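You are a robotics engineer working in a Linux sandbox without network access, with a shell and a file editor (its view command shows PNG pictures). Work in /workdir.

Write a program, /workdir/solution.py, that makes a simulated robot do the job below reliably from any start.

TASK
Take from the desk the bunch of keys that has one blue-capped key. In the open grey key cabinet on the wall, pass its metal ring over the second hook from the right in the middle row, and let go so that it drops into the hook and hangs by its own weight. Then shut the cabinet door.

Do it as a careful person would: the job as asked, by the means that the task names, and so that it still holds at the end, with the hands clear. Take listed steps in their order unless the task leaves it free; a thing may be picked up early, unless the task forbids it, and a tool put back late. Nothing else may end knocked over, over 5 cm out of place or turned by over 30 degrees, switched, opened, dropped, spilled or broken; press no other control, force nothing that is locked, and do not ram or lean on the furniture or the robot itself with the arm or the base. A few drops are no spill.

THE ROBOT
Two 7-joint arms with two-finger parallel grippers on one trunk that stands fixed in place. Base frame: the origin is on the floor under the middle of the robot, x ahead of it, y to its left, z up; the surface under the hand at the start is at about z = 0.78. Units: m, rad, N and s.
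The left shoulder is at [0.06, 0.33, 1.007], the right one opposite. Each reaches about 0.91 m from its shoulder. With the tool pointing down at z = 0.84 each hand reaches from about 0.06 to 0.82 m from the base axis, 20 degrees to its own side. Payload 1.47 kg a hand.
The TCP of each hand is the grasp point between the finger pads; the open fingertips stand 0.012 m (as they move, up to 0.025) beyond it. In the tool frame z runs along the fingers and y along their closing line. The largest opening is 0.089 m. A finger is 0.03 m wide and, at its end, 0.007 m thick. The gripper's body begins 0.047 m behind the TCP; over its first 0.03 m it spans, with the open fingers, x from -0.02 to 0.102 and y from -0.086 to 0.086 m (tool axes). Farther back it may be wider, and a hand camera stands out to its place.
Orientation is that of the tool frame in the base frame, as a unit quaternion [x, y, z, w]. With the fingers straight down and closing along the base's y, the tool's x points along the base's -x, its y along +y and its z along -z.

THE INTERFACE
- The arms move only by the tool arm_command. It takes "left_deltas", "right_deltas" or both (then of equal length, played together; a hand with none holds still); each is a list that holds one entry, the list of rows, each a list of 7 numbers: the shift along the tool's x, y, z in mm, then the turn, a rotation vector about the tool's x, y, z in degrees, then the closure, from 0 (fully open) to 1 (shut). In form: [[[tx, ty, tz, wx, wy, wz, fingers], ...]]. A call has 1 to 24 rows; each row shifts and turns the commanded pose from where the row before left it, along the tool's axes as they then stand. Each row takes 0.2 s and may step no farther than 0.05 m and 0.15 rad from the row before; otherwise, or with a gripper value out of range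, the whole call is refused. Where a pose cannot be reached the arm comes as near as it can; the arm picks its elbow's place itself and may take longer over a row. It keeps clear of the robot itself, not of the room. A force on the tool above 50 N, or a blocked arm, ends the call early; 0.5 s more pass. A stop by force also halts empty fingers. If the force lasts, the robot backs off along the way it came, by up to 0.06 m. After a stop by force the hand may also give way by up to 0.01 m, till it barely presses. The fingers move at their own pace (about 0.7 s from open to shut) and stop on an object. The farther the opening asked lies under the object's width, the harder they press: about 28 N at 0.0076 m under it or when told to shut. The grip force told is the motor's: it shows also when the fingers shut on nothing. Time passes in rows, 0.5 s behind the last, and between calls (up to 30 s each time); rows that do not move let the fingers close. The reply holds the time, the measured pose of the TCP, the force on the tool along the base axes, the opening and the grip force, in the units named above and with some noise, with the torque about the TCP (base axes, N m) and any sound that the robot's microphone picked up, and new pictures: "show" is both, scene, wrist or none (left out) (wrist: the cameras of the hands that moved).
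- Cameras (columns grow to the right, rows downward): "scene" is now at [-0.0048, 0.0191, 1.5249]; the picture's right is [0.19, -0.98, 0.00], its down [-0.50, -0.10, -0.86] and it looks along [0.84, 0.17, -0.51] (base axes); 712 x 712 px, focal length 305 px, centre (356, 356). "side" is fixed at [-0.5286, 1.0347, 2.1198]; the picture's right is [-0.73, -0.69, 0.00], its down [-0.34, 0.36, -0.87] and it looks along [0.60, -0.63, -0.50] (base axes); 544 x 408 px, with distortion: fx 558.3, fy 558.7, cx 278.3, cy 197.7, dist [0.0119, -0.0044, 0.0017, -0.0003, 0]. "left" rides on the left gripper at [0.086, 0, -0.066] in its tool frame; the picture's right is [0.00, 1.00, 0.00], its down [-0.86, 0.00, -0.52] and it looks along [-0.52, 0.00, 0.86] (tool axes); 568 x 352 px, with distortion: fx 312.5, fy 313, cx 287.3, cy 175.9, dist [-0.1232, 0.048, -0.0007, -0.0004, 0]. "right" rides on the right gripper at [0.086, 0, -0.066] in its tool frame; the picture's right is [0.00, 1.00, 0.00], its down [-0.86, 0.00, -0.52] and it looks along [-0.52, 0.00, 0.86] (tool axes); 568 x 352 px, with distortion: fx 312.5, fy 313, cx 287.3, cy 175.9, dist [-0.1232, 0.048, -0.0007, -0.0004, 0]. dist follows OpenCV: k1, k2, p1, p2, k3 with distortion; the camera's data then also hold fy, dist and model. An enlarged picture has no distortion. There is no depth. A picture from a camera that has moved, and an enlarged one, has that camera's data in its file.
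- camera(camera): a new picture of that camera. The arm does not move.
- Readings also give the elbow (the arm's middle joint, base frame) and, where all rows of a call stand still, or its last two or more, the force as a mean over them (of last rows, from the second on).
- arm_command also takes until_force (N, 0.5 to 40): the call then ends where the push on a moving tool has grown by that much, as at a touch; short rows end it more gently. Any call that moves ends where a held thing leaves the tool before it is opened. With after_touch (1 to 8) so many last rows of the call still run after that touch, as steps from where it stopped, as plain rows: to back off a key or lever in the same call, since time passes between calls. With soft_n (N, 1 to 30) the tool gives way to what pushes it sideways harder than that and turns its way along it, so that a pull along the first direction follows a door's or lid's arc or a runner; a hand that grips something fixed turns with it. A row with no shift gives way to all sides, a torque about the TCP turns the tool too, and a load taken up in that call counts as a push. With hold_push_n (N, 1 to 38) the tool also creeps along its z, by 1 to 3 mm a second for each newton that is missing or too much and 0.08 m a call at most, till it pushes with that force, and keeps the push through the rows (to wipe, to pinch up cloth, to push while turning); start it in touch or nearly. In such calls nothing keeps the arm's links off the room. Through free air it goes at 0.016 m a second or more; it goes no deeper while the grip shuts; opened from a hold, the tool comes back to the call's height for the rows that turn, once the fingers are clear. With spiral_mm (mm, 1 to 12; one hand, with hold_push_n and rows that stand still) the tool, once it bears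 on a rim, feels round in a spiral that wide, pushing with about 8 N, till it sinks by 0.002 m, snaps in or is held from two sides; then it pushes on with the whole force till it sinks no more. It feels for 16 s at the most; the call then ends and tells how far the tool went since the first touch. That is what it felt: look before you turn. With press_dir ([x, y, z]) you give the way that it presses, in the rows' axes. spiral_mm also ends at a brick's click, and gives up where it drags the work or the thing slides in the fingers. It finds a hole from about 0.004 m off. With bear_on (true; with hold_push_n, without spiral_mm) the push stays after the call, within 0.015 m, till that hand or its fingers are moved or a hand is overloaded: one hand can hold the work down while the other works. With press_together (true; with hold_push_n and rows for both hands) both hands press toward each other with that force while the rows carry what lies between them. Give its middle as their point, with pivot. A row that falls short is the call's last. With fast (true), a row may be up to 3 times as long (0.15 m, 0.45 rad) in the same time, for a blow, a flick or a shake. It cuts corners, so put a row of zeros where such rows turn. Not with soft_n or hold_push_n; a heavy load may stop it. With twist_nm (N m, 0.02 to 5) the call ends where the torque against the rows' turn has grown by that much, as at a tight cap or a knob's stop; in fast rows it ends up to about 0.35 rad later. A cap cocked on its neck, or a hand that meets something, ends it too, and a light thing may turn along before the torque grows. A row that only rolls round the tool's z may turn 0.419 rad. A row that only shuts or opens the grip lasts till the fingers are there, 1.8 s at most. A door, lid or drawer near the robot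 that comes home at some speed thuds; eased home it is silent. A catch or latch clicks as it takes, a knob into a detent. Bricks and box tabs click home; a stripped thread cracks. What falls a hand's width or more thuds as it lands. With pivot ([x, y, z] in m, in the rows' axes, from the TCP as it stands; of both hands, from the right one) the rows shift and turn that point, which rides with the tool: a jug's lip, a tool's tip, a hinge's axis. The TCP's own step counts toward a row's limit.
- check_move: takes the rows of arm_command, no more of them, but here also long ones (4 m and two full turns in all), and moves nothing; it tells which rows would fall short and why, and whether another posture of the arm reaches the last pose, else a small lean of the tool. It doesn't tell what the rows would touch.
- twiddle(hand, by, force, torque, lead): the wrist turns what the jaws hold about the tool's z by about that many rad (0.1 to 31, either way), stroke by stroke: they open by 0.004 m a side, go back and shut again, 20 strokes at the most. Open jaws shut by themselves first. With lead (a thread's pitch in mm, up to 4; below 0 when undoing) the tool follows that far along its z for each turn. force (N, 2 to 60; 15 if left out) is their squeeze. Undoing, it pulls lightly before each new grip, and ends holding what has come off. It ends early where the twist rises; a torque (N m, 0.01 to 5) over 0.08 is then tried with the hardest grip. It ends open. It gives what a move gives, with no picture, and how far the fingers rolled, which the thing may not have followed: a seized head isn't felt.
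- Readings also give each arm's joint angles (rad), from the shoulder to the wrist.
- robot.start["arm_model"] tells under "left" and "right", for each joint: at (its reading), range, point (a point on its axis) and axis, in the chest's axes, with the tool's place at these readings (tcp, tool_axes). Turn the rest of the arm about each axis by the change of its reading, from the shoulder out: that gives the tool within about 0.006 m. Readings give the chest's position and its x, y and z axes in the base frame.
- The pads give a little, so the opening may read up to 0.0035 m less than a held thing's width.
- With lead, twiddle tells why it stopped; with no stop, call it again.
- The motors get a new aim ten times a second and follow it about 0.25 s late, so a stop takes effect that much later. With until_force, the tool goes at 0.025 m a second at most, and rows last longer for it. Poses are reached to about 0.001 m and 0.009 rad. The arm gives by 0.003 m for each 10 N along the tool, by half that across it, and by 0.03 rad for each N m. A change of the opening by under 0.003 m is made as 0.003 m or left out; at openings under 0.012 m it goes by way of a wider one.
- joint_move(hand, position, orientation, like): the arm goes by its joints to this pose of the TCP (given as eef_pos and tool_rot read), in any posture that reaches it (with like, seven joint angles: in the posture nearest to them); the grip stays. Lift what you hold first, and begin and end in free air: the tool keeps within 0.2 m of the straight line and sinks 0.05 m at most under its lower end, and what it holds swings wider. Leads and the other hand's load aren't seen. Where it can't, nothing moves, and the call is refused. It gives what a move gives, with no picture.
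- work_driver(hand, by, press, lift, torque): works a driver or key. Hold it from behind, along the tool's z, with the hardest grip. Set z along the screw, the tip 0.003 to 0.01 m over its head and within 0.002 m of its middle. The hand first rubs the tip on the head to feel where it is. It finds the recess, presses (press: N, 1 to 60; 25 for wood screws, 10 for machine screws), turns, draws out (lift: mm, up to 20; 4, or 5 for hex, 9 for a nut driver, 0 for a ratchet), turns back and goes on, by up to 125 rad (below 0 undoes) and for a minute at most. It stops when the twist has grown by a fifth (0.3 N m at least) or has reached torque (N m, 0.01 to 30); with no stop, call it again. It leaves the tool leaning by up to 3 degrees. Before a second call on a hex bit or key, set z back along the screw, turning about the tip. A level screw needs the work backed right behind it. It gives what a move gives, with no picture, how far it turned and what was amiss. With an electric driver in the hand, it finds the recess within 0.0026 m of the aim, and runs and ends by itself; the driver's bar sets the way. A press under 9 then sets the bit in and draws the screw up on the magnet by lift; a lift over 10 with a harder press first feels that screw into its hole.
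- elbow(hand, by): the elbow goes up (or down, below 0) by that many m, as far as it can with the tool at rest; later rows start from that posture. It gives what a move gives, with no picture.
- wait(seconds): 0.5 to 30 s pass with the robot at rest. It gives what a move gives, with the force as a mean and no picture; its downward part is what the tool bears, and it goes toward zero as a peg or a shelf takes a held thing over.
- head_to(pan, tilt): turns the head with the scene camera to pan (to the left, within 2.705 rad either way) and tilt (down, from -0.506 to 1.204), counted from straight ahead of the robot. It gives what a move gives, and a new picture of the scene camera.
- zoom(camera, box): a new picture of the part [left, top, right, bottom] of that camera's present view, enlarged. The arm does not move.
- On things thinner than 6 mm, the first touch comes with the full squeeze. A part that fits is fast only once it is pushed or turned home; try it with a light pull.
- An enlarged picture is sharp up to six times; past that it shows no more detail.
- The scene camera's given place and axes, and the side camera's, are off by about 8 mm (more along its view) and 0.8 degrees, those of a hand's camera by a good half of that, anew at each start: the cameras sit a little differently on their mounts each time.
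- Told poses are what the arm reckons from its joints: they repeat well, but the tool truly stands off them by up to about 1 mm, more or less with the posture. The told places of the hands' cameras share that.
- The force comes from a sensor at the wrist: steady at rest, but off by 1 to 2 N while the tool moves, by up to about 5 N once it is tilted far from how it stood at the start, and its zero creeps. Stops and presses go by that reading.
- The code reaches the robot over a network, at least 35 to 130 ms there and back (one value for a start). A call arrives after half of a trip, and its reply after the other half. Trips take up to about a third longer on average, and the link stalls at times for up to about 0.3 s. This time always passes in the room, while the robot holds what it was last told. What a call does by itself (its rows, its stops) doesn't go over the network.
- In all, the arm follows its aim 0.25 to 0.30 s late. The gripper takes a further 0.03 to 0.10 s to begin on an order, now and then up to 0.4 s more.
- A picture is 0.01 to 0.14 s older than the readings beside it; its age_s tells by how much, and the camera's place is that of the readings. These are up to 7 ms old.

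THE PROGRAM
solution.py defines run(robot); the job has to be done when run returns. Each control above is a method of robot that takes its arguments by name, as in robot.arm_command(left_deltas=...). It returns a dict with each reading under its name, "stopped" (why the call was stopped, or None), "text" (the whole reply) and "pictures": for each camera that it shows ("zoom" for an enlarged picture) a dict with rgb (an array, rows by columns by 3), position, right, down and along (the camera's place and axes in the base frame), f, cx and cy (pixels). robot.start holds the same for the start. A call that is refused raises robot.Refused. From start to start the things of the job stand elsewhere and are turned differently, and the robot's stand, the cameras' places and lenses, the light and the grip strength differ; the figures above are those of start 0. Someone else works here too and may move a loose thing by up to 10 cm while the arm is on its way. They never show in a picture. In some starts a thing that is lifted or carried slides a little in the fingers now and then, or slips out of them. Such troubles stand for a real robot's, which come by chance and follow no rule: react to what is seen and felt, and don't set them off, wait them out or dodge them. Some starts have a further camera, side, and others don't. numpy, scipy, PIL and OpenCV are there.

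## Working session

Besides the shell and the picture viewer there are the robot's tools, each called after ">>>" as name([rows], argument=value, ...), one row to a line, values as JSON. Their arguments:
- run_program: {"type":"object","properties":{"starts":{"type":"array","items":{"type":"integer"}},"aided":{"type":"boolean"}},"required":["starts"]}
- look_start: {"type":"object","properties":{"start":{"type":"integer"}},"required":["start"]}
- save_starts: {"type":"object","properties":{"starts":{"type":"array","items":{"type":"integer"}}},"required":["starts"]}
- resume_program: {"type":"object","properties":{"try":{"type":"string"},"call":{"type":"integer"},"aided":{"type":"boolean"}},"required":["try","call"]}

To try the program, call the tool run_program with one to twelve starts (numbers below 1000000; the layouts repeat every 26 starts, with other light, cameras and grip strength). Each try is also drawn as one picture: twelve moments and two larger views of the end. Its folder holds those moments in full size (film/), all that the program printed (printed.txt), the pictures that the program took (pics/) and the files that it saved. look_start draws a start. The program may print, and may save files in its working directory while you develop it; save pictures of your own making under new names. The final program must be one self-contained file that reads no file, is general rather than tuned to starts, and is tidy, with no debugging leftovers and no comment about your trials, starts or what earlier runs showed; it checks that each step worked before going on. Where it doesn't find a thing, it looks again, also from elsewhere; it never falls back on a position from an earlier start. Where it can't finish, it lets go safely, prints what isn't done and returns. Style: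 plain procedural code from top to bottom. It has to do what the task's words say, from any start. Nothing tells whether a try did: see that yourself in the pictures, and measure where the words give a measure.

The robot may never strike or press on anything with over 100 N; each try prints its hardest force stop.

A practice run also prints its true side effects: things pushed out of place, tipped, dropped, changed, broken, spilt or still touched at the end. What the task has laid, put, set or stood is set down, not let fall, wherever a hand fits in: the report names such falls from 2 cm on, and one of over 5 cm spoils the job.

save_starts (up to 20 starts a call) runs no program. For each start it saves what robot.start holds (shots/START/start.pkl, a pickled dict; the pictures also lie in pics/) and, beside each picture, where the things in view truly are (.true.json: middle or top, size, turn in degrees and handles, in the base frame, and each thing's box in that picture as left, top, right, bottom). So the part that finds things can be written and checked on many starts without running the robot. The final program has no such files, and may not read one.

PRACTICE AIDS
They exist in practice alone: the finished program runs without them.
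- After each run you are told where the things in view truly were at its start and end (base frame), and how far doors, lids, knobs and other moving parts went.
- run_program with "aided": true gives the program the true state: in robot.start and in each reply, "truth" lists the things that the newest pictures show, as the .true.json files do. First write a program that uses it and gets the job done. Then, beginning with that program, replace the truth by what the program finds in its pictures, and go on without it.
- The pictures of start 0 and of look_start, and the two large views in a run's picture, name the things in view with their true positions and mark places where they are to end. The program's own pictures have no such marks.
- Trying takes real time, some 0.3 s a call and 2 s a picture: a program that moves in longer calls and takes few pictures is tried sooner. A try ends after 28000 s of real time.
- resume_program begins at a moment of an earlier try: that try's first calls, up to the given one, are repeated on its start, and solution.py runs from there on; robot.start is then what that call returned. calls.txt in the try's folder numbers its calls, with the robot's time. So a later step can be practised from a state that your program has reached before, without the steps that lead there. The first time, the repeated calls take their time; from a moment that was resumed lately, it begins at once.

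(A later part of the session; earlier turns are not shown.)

```bash
cd /workdir && wc -l main.py tail.py && cat main.py
```

```text
  693 main.py
   57 tail.py
  750 total
"""Hang the bunch with the blue-capped key on its hook in the key cabinet and shut the door.

Things are found by fitting their outlines to the edges in the pictures. A pose is a pair
(place, turn) in the base frame. Outlines are written in mm, everything else is in m and rad.

Cabinet frame: origin at the wanted hook, x into the wall, z up.
Keys frame: origin under the middle of the ring, x along the middle blade, z out of the upper face.
"""
import cv2
import numpy as np
from numpy.linalg import norm
from scipy.optimize import least_squares
from scipy.spatial.transform import Rotation

DESK = 0.78
SIDE = {"left": 1, "right": -1}
NARROW, SHUT = 0.83, 1.0                    # closures: just clear of a blade, and gripping
TIP = 0.025                                 # nearly shut fingertips stand this far beyond the TCP
GRIP = np.array([0.0518, 0, TIP])           # the TCP on the middle blade, in the keys frame
FACING = np.diag([-1.0, 1, -1])             # the tool's axes there: its camera is over the ring
RING = np.array([0, 0, 0.004])              # middle of the ring, in the keys frame
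HANGING = np.array([[0.0, 0, -1], [0, -1, 0], [-1, 0, 0]])  # hanging keys, in the cabinet frame
HINGE = np.array([-0.056, 0.202, -0.008])   # middle of the door's axis, in the cabinet frame

# Postures that keep clear of the joints' limits; the first joint is counted from the wrist's bearing.
WRIST_DOWN = [-0.9, 0.0, 0.9, 2.6, 0.0, 0.9]
WRIST_UP = [-0.9, 0.1, 0.9, 2.6, 0.0, -1.0]
WRIST_STRAIGHT = [-1.5, -0.4, 1.3, 1.8, 0.0, -0.2]
AT_DOOR = {"left": [0.0, -0.3, 0.0, 2.2, 1.2, 1.3], "right": [-1.0, 0.5, 1.0, 2.0, -0.4, 1.0]}

now = {}            # the latest readings
camera_error = {}   # for each hand, how far its camera is off its told place, in tool axes


# Geometry

def about_z(angles):
    return Rotation.from_rotvec(np.multiply.outer(angles, [0, 0, 1])).as_matrix()


def about_y(angles):
    return Rotation.from_rotvec(np.multiply.outer(angles, [0, 1, 0])).as_matrix()


def bearing(vector):
    return np.arctan2(vector[1], vector[0])


def aim(yaw, dip):
    """Tool axes with the camera on top and the fingers toward yaw, dip below the level."""
    return about_z(yaw) @ about_y(dip) @ np.array([[0.0, 0, 1], [0, -1, 0], [1, 0, 0]])


def around(place, extent, pitch):
    """A grid of places."""
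    axes = [p * np.arange(-round(e / p), round(e / p) + 1) for e, p in np.broadcast(extent, np.ones(3) * pitch)]
    return place + np.stack(np.meshgrid(*axes), -1).reshape(-1, 3)


# Outlines

def outline(corners, spacing, radius=0.0):
    """Rows of point, tangent and sideways shift along a line, or along both sides of a wire."""
    corners = np.asarray(corners, float)
    along = np.r_[0, np.cumsum(norm(np.diff(corners, axis=0), axis=1))]
    count = max(1, round(along[-1] / spacing))
    at = (np.arange(count) + 0.5) * along[-1] / count
    points, ahead = (np.column_stack([np.interp(s, along, c) for c in corners.T]) for s in (at, at + 0.01))
    sides = (-radius, radius) if radius else (0.0,)
    return np.vstack([np.column_stack([points, (ahead - points) * 100, np.full(count, s)]) for s in sides]) / 1000


def arc(x, y, radius, first, last):
    angles = np.radians(np.linspace(first, last, 25))
    return list(zip(x + radius * np.cos(angles), y + radius * np.sin(angles)))


def on_key(key, points):
    """Points on the upper (1), middle (0) or lower (-1) key of the fan, in the keys frame."""
    return np.array([(x, y, 4.2 + 2.2 * key) for x, y in points]) @ about_z(np.radians(31.5 * key)).T


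def keys_outline():
    head = (arc(10, -7.2, 4, 180, 270) + arc(24.2, -7.2, 4, 270, 360)
            + arc(24.2, 7.2, 4, 0, 90) + arc(10, 7.2, 4, 90, 180))
    blade = [(32, 4.3), (54, 4.3), (56.5, 2), (56.5, -1), (53, -3.6), (32, -4.2)]
    parts = [outline(on_key(0, arc(0, 0, 12.5, 75, 300)), 1.2, 0.65),
             outline(on_key(1, head + head[:1]), 1.2), outline(on_key(1, arc(13.2, 0, 3.7, 0, 360)), 2),
             outline(on_key(0, head[10:50]), 1.5), outline(on_key(-1, head[:50]), 1.2)]
    for key in (1, 0, -1):
        parts += [outline(on_key(key, blade), 1.5), outline(on_key(key, [(32, 1), (54, 1)]), 3, 0.6)]
    return np.vstack(parts)


def case_outline():
    left, right, top, bottom, board = 202.5, -97.5, 171, -189.6, 11
    parts = [outline([(-37, left - b, top - b), (-37, right + b, top - b),
                      (-37, right + b, bottom + b), (-37, left - b, bottom + b)], 7) for b in (0, board)]
    parts.append(outline([(17.4, right + board, 0), (17.4, right + board, bottom + board),
                          (17.4, left - board, bottom + board)], 7))
    rails = [outline([(12.5, left - 14, row + z), (12.5, right + 14, row + z)], 7)
             for row in (110, 0, -110) for z in (7, 27)]
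    return np.vstack(parts + rails)


def hooks_outline():
    hook = np.array([(13, 0, 18), (8, 0, 17), (8, 0, 2), (5, 0, -1.5), (-5, 0, -0.8), (-13.3, 0, 7.1)])
    return np.vstack([outline(hook + [0, 52.5 * column, row], 3 if row else 1.5, 1.5)
                      for row in (110, 0, -110) for column in range(-1, 4)])


def fingers_outline(opening):
    lines = [[(13.9, 3.3, 25.1), (13.9, 7, 25.1)], [(13.9, 7.3, 24), (13.9, 7.5, 8)],
             [(9.8, 9.3, 11.3), (9.8, 13, 11.3)], [(9.8, 13.4, 10), (9.8, 13.5, -10)],
             [(11, 0.3, 23), (-12, 0, 23)], [(-13, 0, 20), (-13, 0, 0)]]
    return np.vstack([outline((np.array(line) + [0, opening * 500, 0]) * [1, side, 1], spacing)
                      for line, spacing in zip(lines, (0.25, 1.5, 0.25, 1.5, 2, 2)) for side in (1, -1)])


KEYS = keys_outline()
CAPS = np.array([on_key(1, [(22, -6), (24, 0), (22, 6), (16, 8), (16, -8)]),
                 on_key(-1, [(10, -7), (13, -8), (16, -8), (19, -8.5), (22, -9)])]) / 1000
STEEL = np.vstack([on_key(key, [(36, -2), (42, -2), (48, -2)]) for key in (1, -1)]) / 1000
CASE = case_outline()
CABINET = np.vstack([CASE, hooks_outline()])
DOOR_OUTSIDE, DOOR_INSIDE = (outline([(x, -20, 180), (x, -300, 180), (x, -300, -180), (x, -20, -180)], 8) for x in (1, 17))


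# Pictures

def project(pic, points):
    """Column, row and depth of points."""
    d = points - pic["position"]
    depth = np.maximum(d @ pic["along"], 1e-3)
    x, y = d @ pic["right"] / depth, d @ pic["down"] / depth
    if pic.get("dist") is not None:
        k1, k2, p1, p2, k3 = pic["dist"]
        r2 = np.minimum(x * x + y * y, 2.0)
        gain = 1 + r2 * (k1 + r2 * (k2 + r2 * k3))
        x, y = (x * gain + 2 * p1 * x * y + p2 * (r2 + 2 * x * x),
                y * gain + 2 * p2 * x * y + p1 * (r2 + 2 * y * y))
    return pic["cx"] + pic["f"] * x, pic["cy"] + pic.get("fy", pic["f"]) * y, depth


def on_level(pic, u, v, height):
    """The place at this height that a pixel shows."""
    lens = np.array([[pic["f"], 0, pic["cx"]], [0, pic.get("fy", pic["f"]), pic["cy"]], [0, 0, 1]])
    x, y = cv2.undistortPoints(np.array([[[u, v]]], float), lens, pic.get("dist")).ravel()
    ray = x * pic["right"] + y * pic["down"] + pic["along"]
    return pic["position"] + ray * (height - pic["position"][2]) / min(ray[2], -1e-3)


def sample(image, u, v):
    u, v = (np.clip(np.atleast_2d(a), -9, 9999).astype(np.float32) for a in (u, v))
    return cv2.remap(image, u, v, cv2.INTER_LINEAR)


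def blueness(pic, blur):
    red, green, blue = np.log(cv2.GaussianBlur(pic["rgb"].astype(np.float32), (0, 0), blur) + 15).transpose(2, 0, 1)
    return blue - np.maximum(red, green)


def edge_field(pic):
    """Edge strength against its surroundings, as a vector at twice the edge's angle."""
    image = cv2.GaussianBlur(np.log(pic["rgb"].astype(np.float32) + 20), (0, 0), 0.8)
    gx, gy = (cv2.Sobel(image, cv2.CV_32F, *order) / 8 for order in ((1, 0), (0, 1)))
    size = np.sqrt((gx * gx + gy * gy).mean(2)) + 1e-6
    scale = size * (1.5 * cv2.GaussianBlur(size, (0, 0), 2.5) + 0.02)
    return np.dstack([(gx * gx - gy * gy).mean(2) / scale, 2 * (gx * gy).mean(2) / scale])


def edges(pic, model, places, turns):
    """Pixels and normals of an outline, for each of some poses."""
    back = np.swapaxes(turns, -1, -2)
    points = places[..., None, :] + model[:, :3] @ back
    u, v, depth = project(pic, points)
    u2, v2, _ = project(pic, points + model[:, 3:6] @ back)
    length = np.hypot(u2 - u, v2 - v) + 1e-9
    nu, nv = (v - v2) / length, (u2 - u) / length
    shift = model[:, 6] * pic["f"] / depth
    return u + nu * shift, v + nv * shift, nu, nv


def support(field, u, v, nu, nv):
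    found = sample(field, u, v)
    return found[..., 0] * (nu * nu - nv * nv) + found[..., 1] * 2 * nu * nv


def refine(pic, field, model, place, turn, spread):
    """Draw an outline onto the edges near it. spread is the doubt in its shift and turn, in its own axes."""
    step, probes = np.zeros(6), np.vstack([np.zeros(6), 0.01 * np.eye(6)])
    for reach in [*np.geomspace(5, 1, 16), 1, 1, 1]:
        moves = (step + probes) * spread
        places, turns = place + moves[:, :3] @ turn.T, turn @ Rotation.from_rotvec(moves[:, 3:]).as_matrix()
        u, v, nu, nv = edges(pic, model, places, turns)
        slope = 100 * ((u[1:] - u[0]) * nu[0] + (v[1:] - v[0]) * nv[0])
        across = np.linspace(-2.5, 2.5, 31)[:, None] * reach
        pull = np.maximum(support(field, u[0] + across * nu[0], v[0] + across * nv[0], nu[0], nv[0]), 0) ** 2
        pull *= np.exp(-0.5 * (across / reach) ** 2)
        offset = (pull * across).sum(0) / (pull.sum(0) + 1e-9)
        weighted = slope * pull.max(0) / (pull.max(0) + 0.3) / (2 * reach) ** 2
        step += np.linalg.solve(weighted @ slope.T + np.eye(6), weighted @ offset - step)
    rows, columns = field.shape[:2]
    in_view = ((u[0] > 0) & (u[0] < columns) & (v[0] > 0) & (v[0] < rows)).sum()
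    return support(field, u[0], v[0], nu[0], nv[0]).sum() / max(in_view, 0.4 * len(model)), places[0], turns[0]


def match(pic, model, places, turns, spread, least):
    """The pose that fits best, starting from every place with every turn; None if it scores under least."""
    field = edge_field(pic)
    coarse, sparse = cv2.GaussianBlur(field, (0, 0), 2), model[::max(1, len(model) // 150)]
    places, turns = np.repeat(places, len(turns), axis=0), np.tile(turns, (len(places), 1, 1))
    scores = np.concatenate([support(coarse, *edges(pic, sparse, places[i:i + 999], turns[i:i + 999])).mean(1)
                             for i in range(0, len(places), 999)])
    fits = [refine(pic, field, model, places[i], turns[i], np.array(spread)) for i in np.argsort(-scores)[:10]]
    score, place, turn = max(fits, key=lambda fit: fit[0])
    return (place, turn) if score > least else None


def match_keys(pic, places, turns, tilt=0.06):
    return match(pic, KEYS, places, turns, [0.005, 0.005, 0.008, tilt, tilt, 0.1], 0.33)


def blue_capped(pic, keys):
    """Whether one of the two caps, the upper or the lower, is bluer than the other and than the steel."""
    blue = blueness(pic, 0.6)
    upper, lower, steel = (np.median(sample(blue, *project(pic, keys[0] + points @ keys[1].T)[:2]))
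                           for points in (*CAPS, STEEL))
    return max(upper, lower) > steel + 0.1 and abs(upper - lower) > 0.14


def spot_keys(pic, heights):
    """Try the bluest spots of a picture for the bunch, lying at one of these heights."""
    blue = blueness(pic, 1.5)
    for _ in range(5):
        v, u = np.unravel_index(blue.argmax(), blue.shape)
        for height in heights:
            spot = on_level(pic, u, v, height)
            keys = match_keys(pic, around(spot, [0.03, 0.03, 0], 0.003), about_z(np.radians(np.arange(0, 360, 6))), 0.15)
            if keys and blue_capped(pic, keys):
                return keys
        cv2.circle(blue, (int(u), int(v)), int(0.03 * pic["f"] / min(project(pic, spot)[2], 1.5)), -9, -1)
    return None


# The robot

def order(control, **arguments):
    reply = control(**arguments)
    now.update(reply)
    now["clicked"] = now.get("clicked") or "click" in reply["text"]
    return reply


def picture(reply, camera):
    return {name: np.asarray(value) if isinstance(value, (list, tuple)) else value
            for name, value in reply["pictures"][camera].items()}


def pose(hand):
    return np.array(now[hand + "_eef_pos"]), Rotation.from_quat(now[hand + "_tool_rot"]).as_matrix()


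def holding(hand):
    return now[hand + "_width"] > 0.003 and now[hand + "_grasp_force"] > 5


def shoulder(hand):
    return np.array(now["chest position"]) + now["arm_model"][hand]["point"][0]


def tool_at(hand, joints):
    """The tool's pose at these joint angles."""
    model = now["arm_model"][hand]
    place, turn = np.array(model["tcp"]), np.array(model["tool_axes"]).T
    swings = Rotation.from_rotvec(np.array(model["axis"]) * (joints - model["at"])[:, None]).as_matrix()
    for point, swung in zip(model["point"][::-1], swings[::-1]):
        place, turn = point + swung @ (place - point), swung @ turn
    return place + now["chest position"], turn


def posture(hand, place, turn, like):
    """Joint angles for a pose, near to a liked posture and off the joints' limits."""
    low, high = np.array(now["arm_model"][hand]["range"]).T + [[0.2], [-0.2]]
    liked = np.array(like)
    liked[0] -= SIDE[hand] * bearing(place - 0.25 * turn[:, 2] - shoulder(hand))

    def misfit(joints):
        got_place, got_turn = tool_at(hand, joints)
        return np.r_[3 * (got_place - place), Rotation.from_matrix(got_turn @ turn.T).as_rotvec(),
                     0.003 * (joints[:6] - liked)]

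    fits = [least_squares(misfit, np.clip(np.r_[liked, roll], low + 0.01, high - 0.01), bounds=(low, high))
            for roll in (-2, 0, 2)]
    return min(fits, key=lambda fit: fit.cost).x


def glide(robot, hand, poses, grip, step=0.035, **options):
    """Go straight from pose to pose. Tells whether the last one was reached without a stop."""
    place, turn = pose(hand)
    rows = []
    for goal, facing in poses:
        spin = Rotation.from_matrix(turn.T @ facing).as_rotvec()
        count = int(max(norm(goal - place) / step, norm(spin) / 0.12)) + 1
        for _ in range(count):
            rows.append(np.r_[turn.T @ (goal - place) / count * 1000, np.degrees(spin / count), grip].tolist())
            turn = turn @ Rotation.from_rotvec(spin / count).as_matrix()
        place = goal
    for first in range(0, len(rows), 24):
        if order(robot.arm_command, **{hand + "_deltas": [rows[first:first + 24]]}, **options)["stopped"]:
            return False
    return norm(pose(hand)[0] - place) < 0.008


def nudge(robot, hand, shift, grip, step=0.035, **options):
    place, turn = pose(hand)
    return glide(robot, hand, [(place + shift, turn)], grip, step, **options)


def set_fingers(robot, hand, grip):
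    order(robot.arm_command, **{hand + "_deltas": [[[0, 0, 0, 0, 0, 0, grip]] * 2]})


def swing(robot, hand, place, turn, grip, like=WRIST_DOWN):
    """Go through free air to a pose, ending in a good posture where the arm finds a way to it."""
< truncated lines 330-364 >
...lace):
    """A picture with the head turned toward a place."""
    line = place - now["chest position"] - [0, 0, 0.53]
    tilt = np.clip(np.arctan2(-line[2], norm(line[:2])), -0.5, 1.2)
    return picture(order(robot.head_to, pan=float(bearing(line)), tilt=float(tilt)), "scene")


def close_view(robot, pic, place, radius):
    """The part of the head's present view that shows this far around a place."""
    u, v, depth = project(pic, place)
    rows, columns = pic["rgb"].shape[:2]
    half = int(min(radius * pic["f"] / depth, rows / 2))
    u, v = int(np.clip(u, half, columns - half)), int(np.clip(v, half, rows - half))
    return picture(order(robot.zoom, camera="scene", box=[u - half, v - half, u + half, v + half]), "zoom")


# Finding things

def upright(found):
    return found and (found[0], about_z(bearing(found[1][:, 0])))


def find_cabinet(robot):
    for y in (0, 0.5, -0.5):
        middle = np.array([0.8, y, 1.38])
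        pic = head_view(robot, middle)
        rough = match(pic, CASE, around(middle, [0.2, 0.32, 0.16], [0.025, 0.008, 0.008]),
                      about_z([-0.15, 0, 0.15]), [0.015, 0.012, 0.012, 0.02, 0.02, 0.06], 0.5)
        if rough:
            pic = close_view(robot, pic, rough[0] + [0, 0.05, 0], 0.26)
            cabinet = match(pic, CABINET, around(rough[0], [0.03, 0.012, 0.012], [0.01, 0.003, 0.003]), rough[1][None],
                            [0.012, 0.012, 0.012, 0.02, 0.02, 0.04], 0.45)
            if cabinet:
                return cabinet
    return None


def find_keys(robot, hand, cabinet):
    """Search the desk with the head, then from above with the hand; on things that stand on it, too."""
    hook, wall = cabinet
    patches = [hook * [1, 1, 0] + wall @ [x, y, DESK] for y in (-0.05, 0.25, -0.35) for x in (-0.45, -0.17)]
    levels = DESK + np.array([0, 0.035, 0.08])
    for heights in (levels[:1], levels[1:]):
        for patch in patches:
            keys = spot_keys(close_view(robot, head_view(robot, patch), patch, 0.21), heights)
            if keys:
                return keys
    travel(robot, hand, [0.32, 0.1 * SIDE[hand], 1.05])
    for x, y in ((-0.4, 0), (-0.25, 0), (-0.25, -0.2), (-0.4, -0.2), (-0.4, 0.15)):
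        place = hook * [1, 1, 0] + wall @ [x, y, DESK + 0.2]
        if swing(robot, hand, place, wall @ aim(0, 0.8), NARROW):
            keys = spot_keys(hand_view(robot, hand), levels)
            if keys:
                return keys
    return None


def keys_in_hand(pic, hand):
    place, turn = pose(hand)
    turns = turn @ FACING @ about_y(np.linspace(-0.6, 0.6, 9))
    return match_keys(pic, around(place - turn @ FACING @ GRIP, 0.021, 0.003), turns, 0.12)


def cabinet_from_hand(pic, cabinet, doubt):
    return upright(match(pic, CABINET, around(cabinet[0], doubt, doubt / 10), cabinet[1][None],
                         [0.008, 0.008, 0.008, 0.015, 0.015, 0.02], 0.22))


def door_angle(robot, sighted):
    """The angle that best explains the door's edges and those of the case that it leaves in view."""
    hook, wall = sighted
    pic = close_view(robot, head_view(robot, hook), hook + wall @ [-0.15, 0.15, 0], 0.36)
    field = edge_field(pic)
    behind = support(field, *edges(pic, CASE, hook, wall))[0] - 0.2
    fits = []
    for guess in np.radians(np.arange(0, 130, 3)):
        hinge, turn = hook + wall @ HINGE, wall @ about_z(-guess)
        model = np.vstack([DOOR_OUTSIDE, DOOR_INSIDE]) if (pic["position"] - hinge) @ turn[:, 0] > 0 else DOOR_OUTSIDE
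        score, hinge, turn = refine(pic, field, model, hinge, turn, np.array([0.003, 0.003, 0.003, 0.008, 0.008, 0.03]))
        eye, points = (pic["position"] - hinge) @ turn, (hook + CASE[:, :3] @ wall.T - hinge) @ turn
        _, y, z = (eye + (points - eye) * eye[0] / (eye[0] - points[:, :1])).T
        hidden = (eye[0] * points[:, 0] < 0) & (abs(y + 0.15) < 0.155) & (abs(z) < 0.185)
        fits.append(((score - 0.2) * len(model) + behind[~hidden].sum(), -bearing(wall.T @ turn[:, 0])))
    return max(fits)[1]


# The steps

def over_keys(keys, ahead, height):
    """The tool's pose above the grip, moved ahead toward the ring. Keys that lie about flat count as flat."""
    place, turn = keys
    blade = place + turn @ (GRIP * [1, 1, 0])
    if turn[2, 2] > np.cos(0.12):
        turn = about_z(bearing(turn[:, 0]))
    return blade + turn @ [-ahead, 0, TIP + height], turn @ FACING


def pick_up(robot, hand, keys):
    """Grip the middle blade by its edges, looking anew at each height. Returns where the keys lay, or None."""
    for _ in range(6):
        place, turn = over_keys(keys, 0.025, 0.11)
        if not swing(robot, hand, place, turn, NARROW):
            return None
        level = DESK if keys[0][2] < DESK + 0.015 else keys[0][2]
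        keys = spot_keys(hand_view(robot, hand), [level])
        if keys is None:
            nudge(robot, hand, 0.06 * turn[:, 0] + [0, 0, 0.08], NARROW)
            keys = spot_keys(hand_view(robot, hand), [level])
        if keys is None:
            return None
        low = over_keys(keys, 0, 0.022)
        if norm((low[0] - place)[:2]) > 0.07 or low[1][:, 0] @ turn[:, 0] < np.cos(0.2):
            continue
        glide(robot, hand, [over_keys(keys, 0, 0.09)], NARROW)
        if glide(robot, hand, [low], NARROW, until_force=5):
            seen = match_keys(hand_view(robot, hand), around(keys[0], [0.012, 0.012, 0.006], 0.002), keys[1][None])
            if seen and pinch(robot, hand, seen):
                return seen
        glide(robot, hand, [over_keys(keys, 0, 0.11)], NARROW)
    return None


def pinch(robot, hand, keys):
    """From just above the keys: set the fingertips down on both sides of the blade, shut them and lift."""
    glide(robot, hand, [over_keys(keys, 0, 0.012)], NARROW, until_force=5)
    glide(robot, hand, [over_keys(keys, 0, -0.005)], NARROW, 0.0015, until_force=3)
    seen = keys_in_hand(hand_view(robot, hand), hand)
    place, turn = pose(hand)
    if seen is None or any(abs(turn.T @ (seen[0] + seen[1] @ GRIP - place)) > [0.005, 0.003, 0.005]):
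        return False
    nudge(robot, hand, -0.0003 * turn[:, 2], NARROW)
    set_fingers(robot, hand, SHUT)
    if not 0.006 < now[hand + "_width"] < 0.011:
        set_fingers(robot, hand, NARROW)
        return False
    glide(robot, hand, [(place + [0, 0, height], turn) for height in (0.008, 0.025, 0.1)], SHUT, 0.04)
    return holding(hand)


def put_back(robot, hand, keys):
    """Lay the held keys down where they lay."""
    swing(robot, hand, *over_keys(keys, 0, 0.11), SHUT)
    glide(robot, hand, [over_keys(keys, 0, -0.005)], SHUT, 0.004, until_force=3)
    set_fingers(robot, hand, NARROW)
    nudge(robot, hand, [0, 0, 0.11], NARROW)


def hanging_turn(hand, hook):
    """Level tool axes, square to the wall as far as the reach allows."""
    line = hook - shoulder(hand)
    share, dip = (np.interp(norm(line), [0.92, 0.95], ends) for ends in ([0.55, 0.9], [0, -0.1]))
    return aim(share * bearing(line), dip)


def ring_at(cabinet, x, z, ring, turn):
    """The tool's pose that brings the ring's middle (given in the tool frame) to x, z in the cabinet frame."""
    return cabinet[0] + cabinet[1] @ [x, 0, z] - turn @ ring, turn


def survey(robot, hand, cabinet, doubt):
    """The cabinet's pose and the ring's middle in the tool frame, from one picture; None if either is amiss."""
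    for _ in range(2):
        pic = hand_view(robot, hand)
        seen, keys = cabinet_from_hand(pic, cabinet, doubt), keys_in_hand(pic, hand)
        place, turn = pose(hand)
        if seen and keys and holding(hand) and keys[1][:, 0] @ turn[:, 0] < -np.cos(0.5):
            return seen, turn.T @ (keys[0] + keys[1] @ RING - place)
        if not holding(hand) or not nudge(robot, hand, [0, 0, 0.002], SHUT, until_force=3):
            break
    return None


def carry(robot, hand, cabinet):
    """Stand the keys upright in the fingers while they are low over the desk, then bring them before the hook.

    Returns the cabinet's pose and the ring's middle as seen from there, or None.
    """
    low = np.array([cabinet[0][0] - 0.41, -0.03 * SIDE[hand], DESK + 0.24])
    turn = hanging_turn(hand, cabinet[0])
    if not (swing(robot, hand, low, aim(bearing(low - shoulder(hand)), 0.25), SHUT, WRIST_UP) and holding(hand)
            and swing(robot, hand, *ring_at(cabinet, -0.15, 0.05, FACING @ (RING - GRIP), turn), SHUT, WRIST_STRAIGHT)):
        return None
    seen = survey(robot, hand, cabinet, 0.04)
    if not seen or not glide(robot, hand, [ring_at(seen[0], -0.05, 0.008, seen[1], turn)], SHUT, 0.03):
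        return None
    return survey(robot, hand, seen[0], 0.012)


def hang(robot, hand, cabinet, ring):
    """Pass the ring over the hook and let go. Tells whether the keys were then seen to hang."""
    turn = pose(hand)[1]
    for _ in range(4):
        glide(robot, hand, [ring_at(cabinet, -0.027, 0.005, ring, turn)], SHUT, 0.008)
        seen = survey(robot, hand, cabinet, 0.008)
        if not seen:
            break
        cabinet, ring = seen
        way = [ring_at(cabinet, x, z, ring, turn) for x, z in ((-0.022, 0.005), (-0.014, 0.005), (-0.005, -0.0025),
                                                               (-0.002, -0.0025))]
        glide(robot, hand, way, SHUT, 0.003, until_force=4)
        if ring_on_hook(robot, hand, cabinet):
            set_fingers(robot, hand, NARROW)
            nudge(robot, hand, -0.065 * turn[:, 2], NARROW, 0.008)
            order(robot.wait, seconds=1)
            return keys_hang(hand_view(robot, hand), cabinet)
        glide(robot, hand, way[1::-1], SHUT, 0.003, until_force=8)
    return False


def ring_on_hook(robot, hand, cabinet):
    """See that the hook stands in the ring, feel that it bears the ring, and rise just clear of it."""
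    seen = survey(robot, hand, cabinet, 0.008)
    if not seen:
        return False
    (hook, wall), ring = seen
    place, turn = pose(hand)
    x, y, z = wall.T @ (place + turn @ ring - hook)
    if not (-0.0085 < x < 0.006 and abs(y) < 0.006 and -0.011 < z < 0.005):
        return False
    nudge(robot, hand, [0, 0, -0.015 - z], SHUT, 0.001, until_force=2)
    felt = now["stopped"] and holding(hand)
    nudge(robot, hand, [0, 0, 0.003], SHUT)
    return felt


def keys_hang(pic, cabinet):
    hook, wall = cabinet
    seat = hook + wall @ [0, 0, -0.01]
    keys = match_keys(pic, around(seat, 0.012, 0.003), wall @ about_z(np.linspace(-0.5, 0.5, 5)) @ HANGING, 0.2)
    return keys and blue_capped(pic, keys) and all(abs(keys[0] + keys[1] @ RING - seat) < [0.012, 0.008, 0.008])


def withdraw(robot, hand, cabinet):
    """Straight back from the cabinet, then to above the desk with the fingers down."""
    grip = SHUT if holding(hand) else NARROW
    place = cabinet[0] * [1, 1, 0] + cabinet[1] @ [-0.38, 0, DESK + 0.22]
    depth = (pose(hand)[0] - place) @ cabinet[1][:, 0]
    if pose(hand)[0][2] > cabinet[0][2] - 0.2 and depth > 0.21:
        nudge(robot, hand, (0.2 - depth) * cabinet[1][:, 0], grip)
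    swing(robot, hand, place, aim(bearing(place - shoulder(hand)), np.pi / 2), grip)


def at_door(cabinet, angle, gap, turn):
    """The tool's pose with the fingertips this far off the door's outer face, under its knob."""
    hook, wall = cabinet
    return hook + wall @ (HINGE + about_z(-angle) @ [-gap, -0.26, -0.152]) - TIP * turn[:, 2], turn


def push_door(robot, hand, cabinet, first, last, turn):
    """Come up to the door's outer face and walk it from one angle to another."""
    place, _ = at_door(cabinet, first, 0.055, turn)
    set_fingers(robot, hand, SHUT)
    way = [at_door(cabinet, angle, 0.008, turn) for angle in np.linspace(first, last, int((first - last) / 0.08) + 2)]
    return (swing(robot, hand, place + cabinet[1] @ [-0.07, 0.02, -0.06], turn, SHUT, AT_DOOR[hand])
            and glide(robot, hand, [(place, turn)], SHUT) and glide(robot, hand, way, SHUT, 0.012))


def press_home(robot, cabinet, turn):
    """Ease the door home and press until it stands firm in its place and the catch has taken."""
    for force in (6, 15, 25, 36):
        glide(robot, "right", [at_door(cabinet, 0, -0.015, turn)], SHUT, 0.003, until_force=force)
        gap = (at_door(cabinet, 0, 0, turn)[0] - pose("right")[0]) @ cabinet[1][:, 0]
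        firm = now["stopped"] and gap < 0.008
        if firm and now["clicked"]:
            break
        nudge(robot, "right", -0.006 * cabinet[1][:, 0], SHUT)
    return firm


def shut_door(robot, cabinet, sighted):
    """The left hand swings the door most of the way, the right one closes it."""
    handover, wall = np.radians(28), cabinet[1]
    angle = door_angle(robot, sighted)
    for _ in range(5):
        home = False
        if angle > handover + 0.15:
            turn = wall @ aim(np.radians(-60), 0.2)
            push_door(robot, "left", cabinet, angle, handover, turn)
            nudge(robot, "left", -0.09 * turn[:, 2], SHUT)
            park(robot, "left")
        else:
            turn = wall @ aim(np.radians(5), 0.2)
            now["clicked"] = False
            if push_door(robot, "right", cabinet, max(angle, 0.12), 0.12, turn):
                home = press_home(robot, cabinet, turn)
            nudge(robot, "right", -0.15 * wall[:, 0], SHUT)
            park(robot, "right")
        angle = door_angle(robot, sighted)
        if home and angle < 0.08:
            return True
    return False


def run(robot):
    now.clear()
    camera_error.clear()
    now.update(robot.start)

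    sighted = find_cabinet(robot)
    if sighted is None:
        print("Not done: the key cabinet was not found, so nothing was moved.")
        return
    cabinet = upright(sighted)
    reach = {hand: norm(cabinet[0] - shoulder(hand)) for hand in SIDE}
    hand = "right" if reach["right"] < max(0.935, reach["left"] + 0.015) else "left"
    park(robot, "left" if hand == "right" else "right")

    hung, misses = False, 0
    for _ in range(20):
        keys = find_keys(robot, hand, cabinet)
        if keys is None:
            break
        travel(robot, hand, [0.32, 0.1 * SIDE[hand], 1.05])
        keys = pick_up(robot, hand, keys)
        seen = keys and carry(robot, hand, cabinet)
        if seen:
            cabinet, ring = seen
            hung = hang(robot, hand, cabinet, ring)
        withdraw(robot, hand, cabinet)
        if holding(hand):
            put_back(robot, hand, keys)
        park(robot, hand)
        if seen and not hung:
            hung = keys_hang(close_view(robot, head_view(robot, sighted[0]), sighted[0], 0.14), sighted)
        misses = 0 if keys else misses + 1
        if hung or misses == 4:
            break

    if not hung:
        print("Not done: the keys do not hang on their hook, and the cabinet door was left open.")
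    elif not shut_door(robot, cabinet, sighted):
        print("Not done: the keys hang on their hook, but the cabinet door is not shut.")
    else:
        print("Done: the keys hang on their hook and the cabinet door is shut.")
```

```bash
cd /workdir && cat tail.py && cat lg.py && cat mont.py && ls runs
```

```text
# ---- practice only ----
import time as _t, builtins as _b
def log(*a):
    with open('log.txt', 'a') as f: _b.print(*a, file=f)
np.set_printoptions(precision=1, suppress=True, linewidth=200)
_order, _match, _refine = order, match, refine
_best = [0]
_truth = {}
def order(control, **a):
    try:
        r = _order(control, **a)
    except Exception as e:
        log('REFUSED', control.__name__, str(e)[:200]); raise
    for t in r.get('truth', []) or []:
        if 'bunch' in t['name']: _truth.setdefault('keys', {})[t['name']] = t
        if t['name'] == 'key cabinet door': _truth['door'] = t['now']
        if t['name'] == 'middle fourth key hook': _truth['H'] = np.array(t['top'])
    h = a.get('hand') or ('left' if 'left_deltas' in a else 'right' if 'right_deltas' in a else None)
    import sys
    f = sys._getframe(1); names = []
    while f and f.f_code.co_name != 'run' and len(names) < 4: names.append(f.f_code.co_name); f = f.f_back
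    _truth['n'] = _truth.get('n', 0) + 1
    if h:
        heard = [l for l in r['text'].split('\n') if l.startswith('heard') or 'short' in l or 'reach' in l]
        log(f"{_truth['n']:3d} {r['time']:6.1f} {'<'.join(names)} {h[0]}", r[h + '_eef_pos'], 'F', r[h + '_contact_force'], 'w', r[h + '_width'], 'g', r[h + '_grasp_force'], 'q', np.round(r[h + '_joint angles'], 1), (r['stopped'] or '')[8:90], *[x[:150] for x in heard])
    return r
def refine(*a):
    r = _refine(*a); _best[0] = max(_best[0], r[0]); return r
def match(pic, model, places, turns, spread, least):
    _best[0] = -1; t = _t.time()
    r = _match(pic, model, places, turns, spread, least)
    name = 'KEYS' if model is KEYS else 'CASE' if model is CASE else 'CAB' if model is CABINET else 'FINGERS'
    s = f"      [{_truth.get('n')}] {name} {_best[0]:.2f}/{least} {_t.time()-t:.1f}s"
    if r:
        s += f" {r[0]*1000} rot {np.degrees(Rotation.from_matrix(r[1]).as_rotvec())}"
        if name in ('CASE', 'CAB') and 'H' in _truth: s += f" ERR {(r[0]-_truth['H'])*1000}"
        if name == 'DOOR': s += f" true {_truth.get('door')}"
        if name == 'KEYS':
            c = r[0] + r[1] @ [0.0218, 0, 0.0035]
            for k in _truth.get('keys', {}).values():
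                if norm(c - k['centre']) < 0.06: s += f" ERR {(c-k['centre'])*1000}"
            for h in SIDE:
                p, R = pose(h)
                if norm(p - r[0]) < 0.075: s += f" inhand {R.T@(r[0]+r[1]@GRIP-p)*1000} {np.degrees(Rotation.from_matrix((R@FACING).T@r[1]).as_rotvec())}"
    log(s)
    return r
_door = door_angle
def door_angle(robot, s):
    a = _door(robot, s); log('      DOOR', round(np.degrees(a), 1), 'true', _truth.get('door')); return a
_run = run
def run(robot):
    for t in robot.start.get('truth', []) or []:
        if t['name'] == 'middle fourth key hook': _truth['H'] = np.array(t['top'])
    _run(robot)
    print('cal', {h: e * 1000 for h, e in camera_error.items()}, 'calls', _truth['n'], 'time', now['time'])
import sys,re,glob
d=glob.glob(f'runs/{sys.argv[1]}')[0]
f=glob.glob(d+'/**/log.txt',recursive=True)[0]
a=int(sys.argv[2]) if len(sys.argv)>2 else 0; b=int(sys.argv[3]) if len(sys.argv)>3 else 9999
n=0
for l in open(f):
    m=re.match(r'\s*\[?(\d+)',l)
    if m: n=int(m.group(1))
    if not a<=n<=b: continue
    l=l.rstrip().replace('glide<','').replace('<genexpr><','').replace('the force on the tool changed by as much as was asked','TOUCH').replace('(right hand): ','').replace('(left hand): ','')
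    l=re.sub(r'; the.*','',l); l=re.sub(r'\s+',' ',l).replace('[ ','[')
    if len(sys.argv)<=4: l=re.sub(r' q \[.*?\]','',l)
    print(l[:220])
import sys,glob,cv2,numpy as np,os
d=glob.glob(f'runs/{sys.argv[1]}*')[0]+'/pics/'
fs=sorted(glob.glob(d+'*.png'))
if len(sys.argv)>2:
    sel=sys.argv[2].split(',')
    fs=[f for f in fs if any((os.path.basename(f).startswith(s) if s[0].isdigit() else (s in f.split('/')[-1] and not f.split('/')[-1].startswith('000'))) for s in sel)]
W=int(sys.argv[3]) if len(sys.argv)>3 else 480
nc=int(sys.argv[4]) if len(sys.argv)>4 else 4
H=int(W*352/568)
ims=[]
for f in fs:
    im=cv2.imread(f);s=min(W/im.shape[1],H/im.shape[0]);im=cv2.resize(im,None,fx=s,fy=s,interpolation=cv2.INTER_AREA if s<1 else cv2.INTER_CUBIC)
    c=np.zeros((H,W,3),np.uint8);c[:im.shape[0],:im.shape[1]]=im[:H,:W];cv2.putText(c,os.path.basename(f)[:-4],(4,16),0,0.55,(0,255,255),1);ims.append(c)
while len(ims)%nc: ims.append(np.zeros((H,W,3),np.uint8))
cv2.imwrite('v/m.jpg',np.vstack([np.hstack(ims[i:i+nc]) for i in range(0,len(ims),nc)]),[cv2.IMWRITE_JPEG_QUALITY,92])
print(len(fs))
002_start1
003_start1
004_start1
005_start0
005_start3
006_start0
006_start1
007_start1
007_start10
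007_start5
007_start6
008_start2
009_start0
009_start1
009_start2
010_start10
010_start11
010_start12
010_start3
010_start4
010_start5
010_start6
010_start7
010_start8
010_start9
```

```bash
cd /workdir && sed -n 325,370p main.py
```

```text
    """Go through free air to a pose, ending in a good posture where the arm finds a way to it."""
    joints = posture(hand, place, turn, like)
    try:
        return not order(robot.joint_move, hand=hand, position=place.tolist(), like=joints.tolist(),
                         orientation=Rotation.from_matrix(turn).as_quat().tolist())["stopped"]
    except robot.Refused:
        start, first = pose(hand)[0], np.array(now[hand + "_joint angles"])
        way = [(start + (place - start) * part, tool_at(hand, first + (joints - first) * part)[1])
               for part in (0.25, 0.5, 0.75)]
        return glide(robot, hand, way + [(place, turn)], grip)


def travel(robot, hand, place, grip=NARROW):
    """Go to a place with the fingers down."""
    facing = aim(bearing(pose(hand)[1] @ [1, 0, 1]), np.pi / 2)
    return any(glide(robot, hand, [(np.array(place), facing)], grip) for _ in range(2))


def park(robot, hand):
    return travel(robot, hand, [0.26, 0.46 * SIDE[hand], 1.12])


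def hand_view(robot, hand):
    """A picture from a hand. Its camera's true place is taken once from where the fingers show."""
    pic = picture(order(robot.camera, camera=hand), hand)
    place, turn = pose(hand)
    if hand not in camera_error and 0.012 < now[hand + "_width"] < 0.018:
        fingers = match(pic, fingers_outline(now[hand + "_width"]), around(place, 0.013, 0.001), turn[None],
                        [0.004] * 3 + [0.001] * 3, 0.75)
        if fingers:
            camera_error[hand] = turn.T @ (fingers[0] - place)
    pic["position"] = pic["position"] - turn @ camera_error.get(hand, np.zeros(3))
    return pic


def head_view(robot, place):
    """A picture with the head turned toward a place."""
    line = place - now["chest position"] - [0, 0, 0.53]
    tilt = np.clip(np.arctan2(-line[2], norm(line[:2])), -0.5, 1.2)
    return picture(order(robot.head_to, pan=float(bearing(line)), tilt=float(tilt)), "scene")


def close_view(robot, pic, place, radius):
    """The part of the head's present view that shows this far around a place."""
    u, v, depth = project(pic, place)
    rows, columns = pic["rgb"].shape[:2]
```

```bash
cd /workdir && sed -i 's|seat = hook + wall @ \[0, 0, -0.01\]|seat = hook + wall @ [0.005, 0, -0.013]|' main.py && grep -n "seat" main.py && cat main.py tail.py > solution.py && python3 -c "import solution"
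```

```text
587:    seat = hook + wall @ [0.005, 0, -0.013]
588:    keys = match_keys(pic, around(seat, 0.012, 0.003), wall @ about_z(np.linspace(-0.5, 0.5, 5)) @ HANGING, 0.2)
589:    return keys and blue_capped(pic, keys) and all(abs(keys[0] + keys[1] @ RING - seat) < [0.012, 0.008, 0.008])
```

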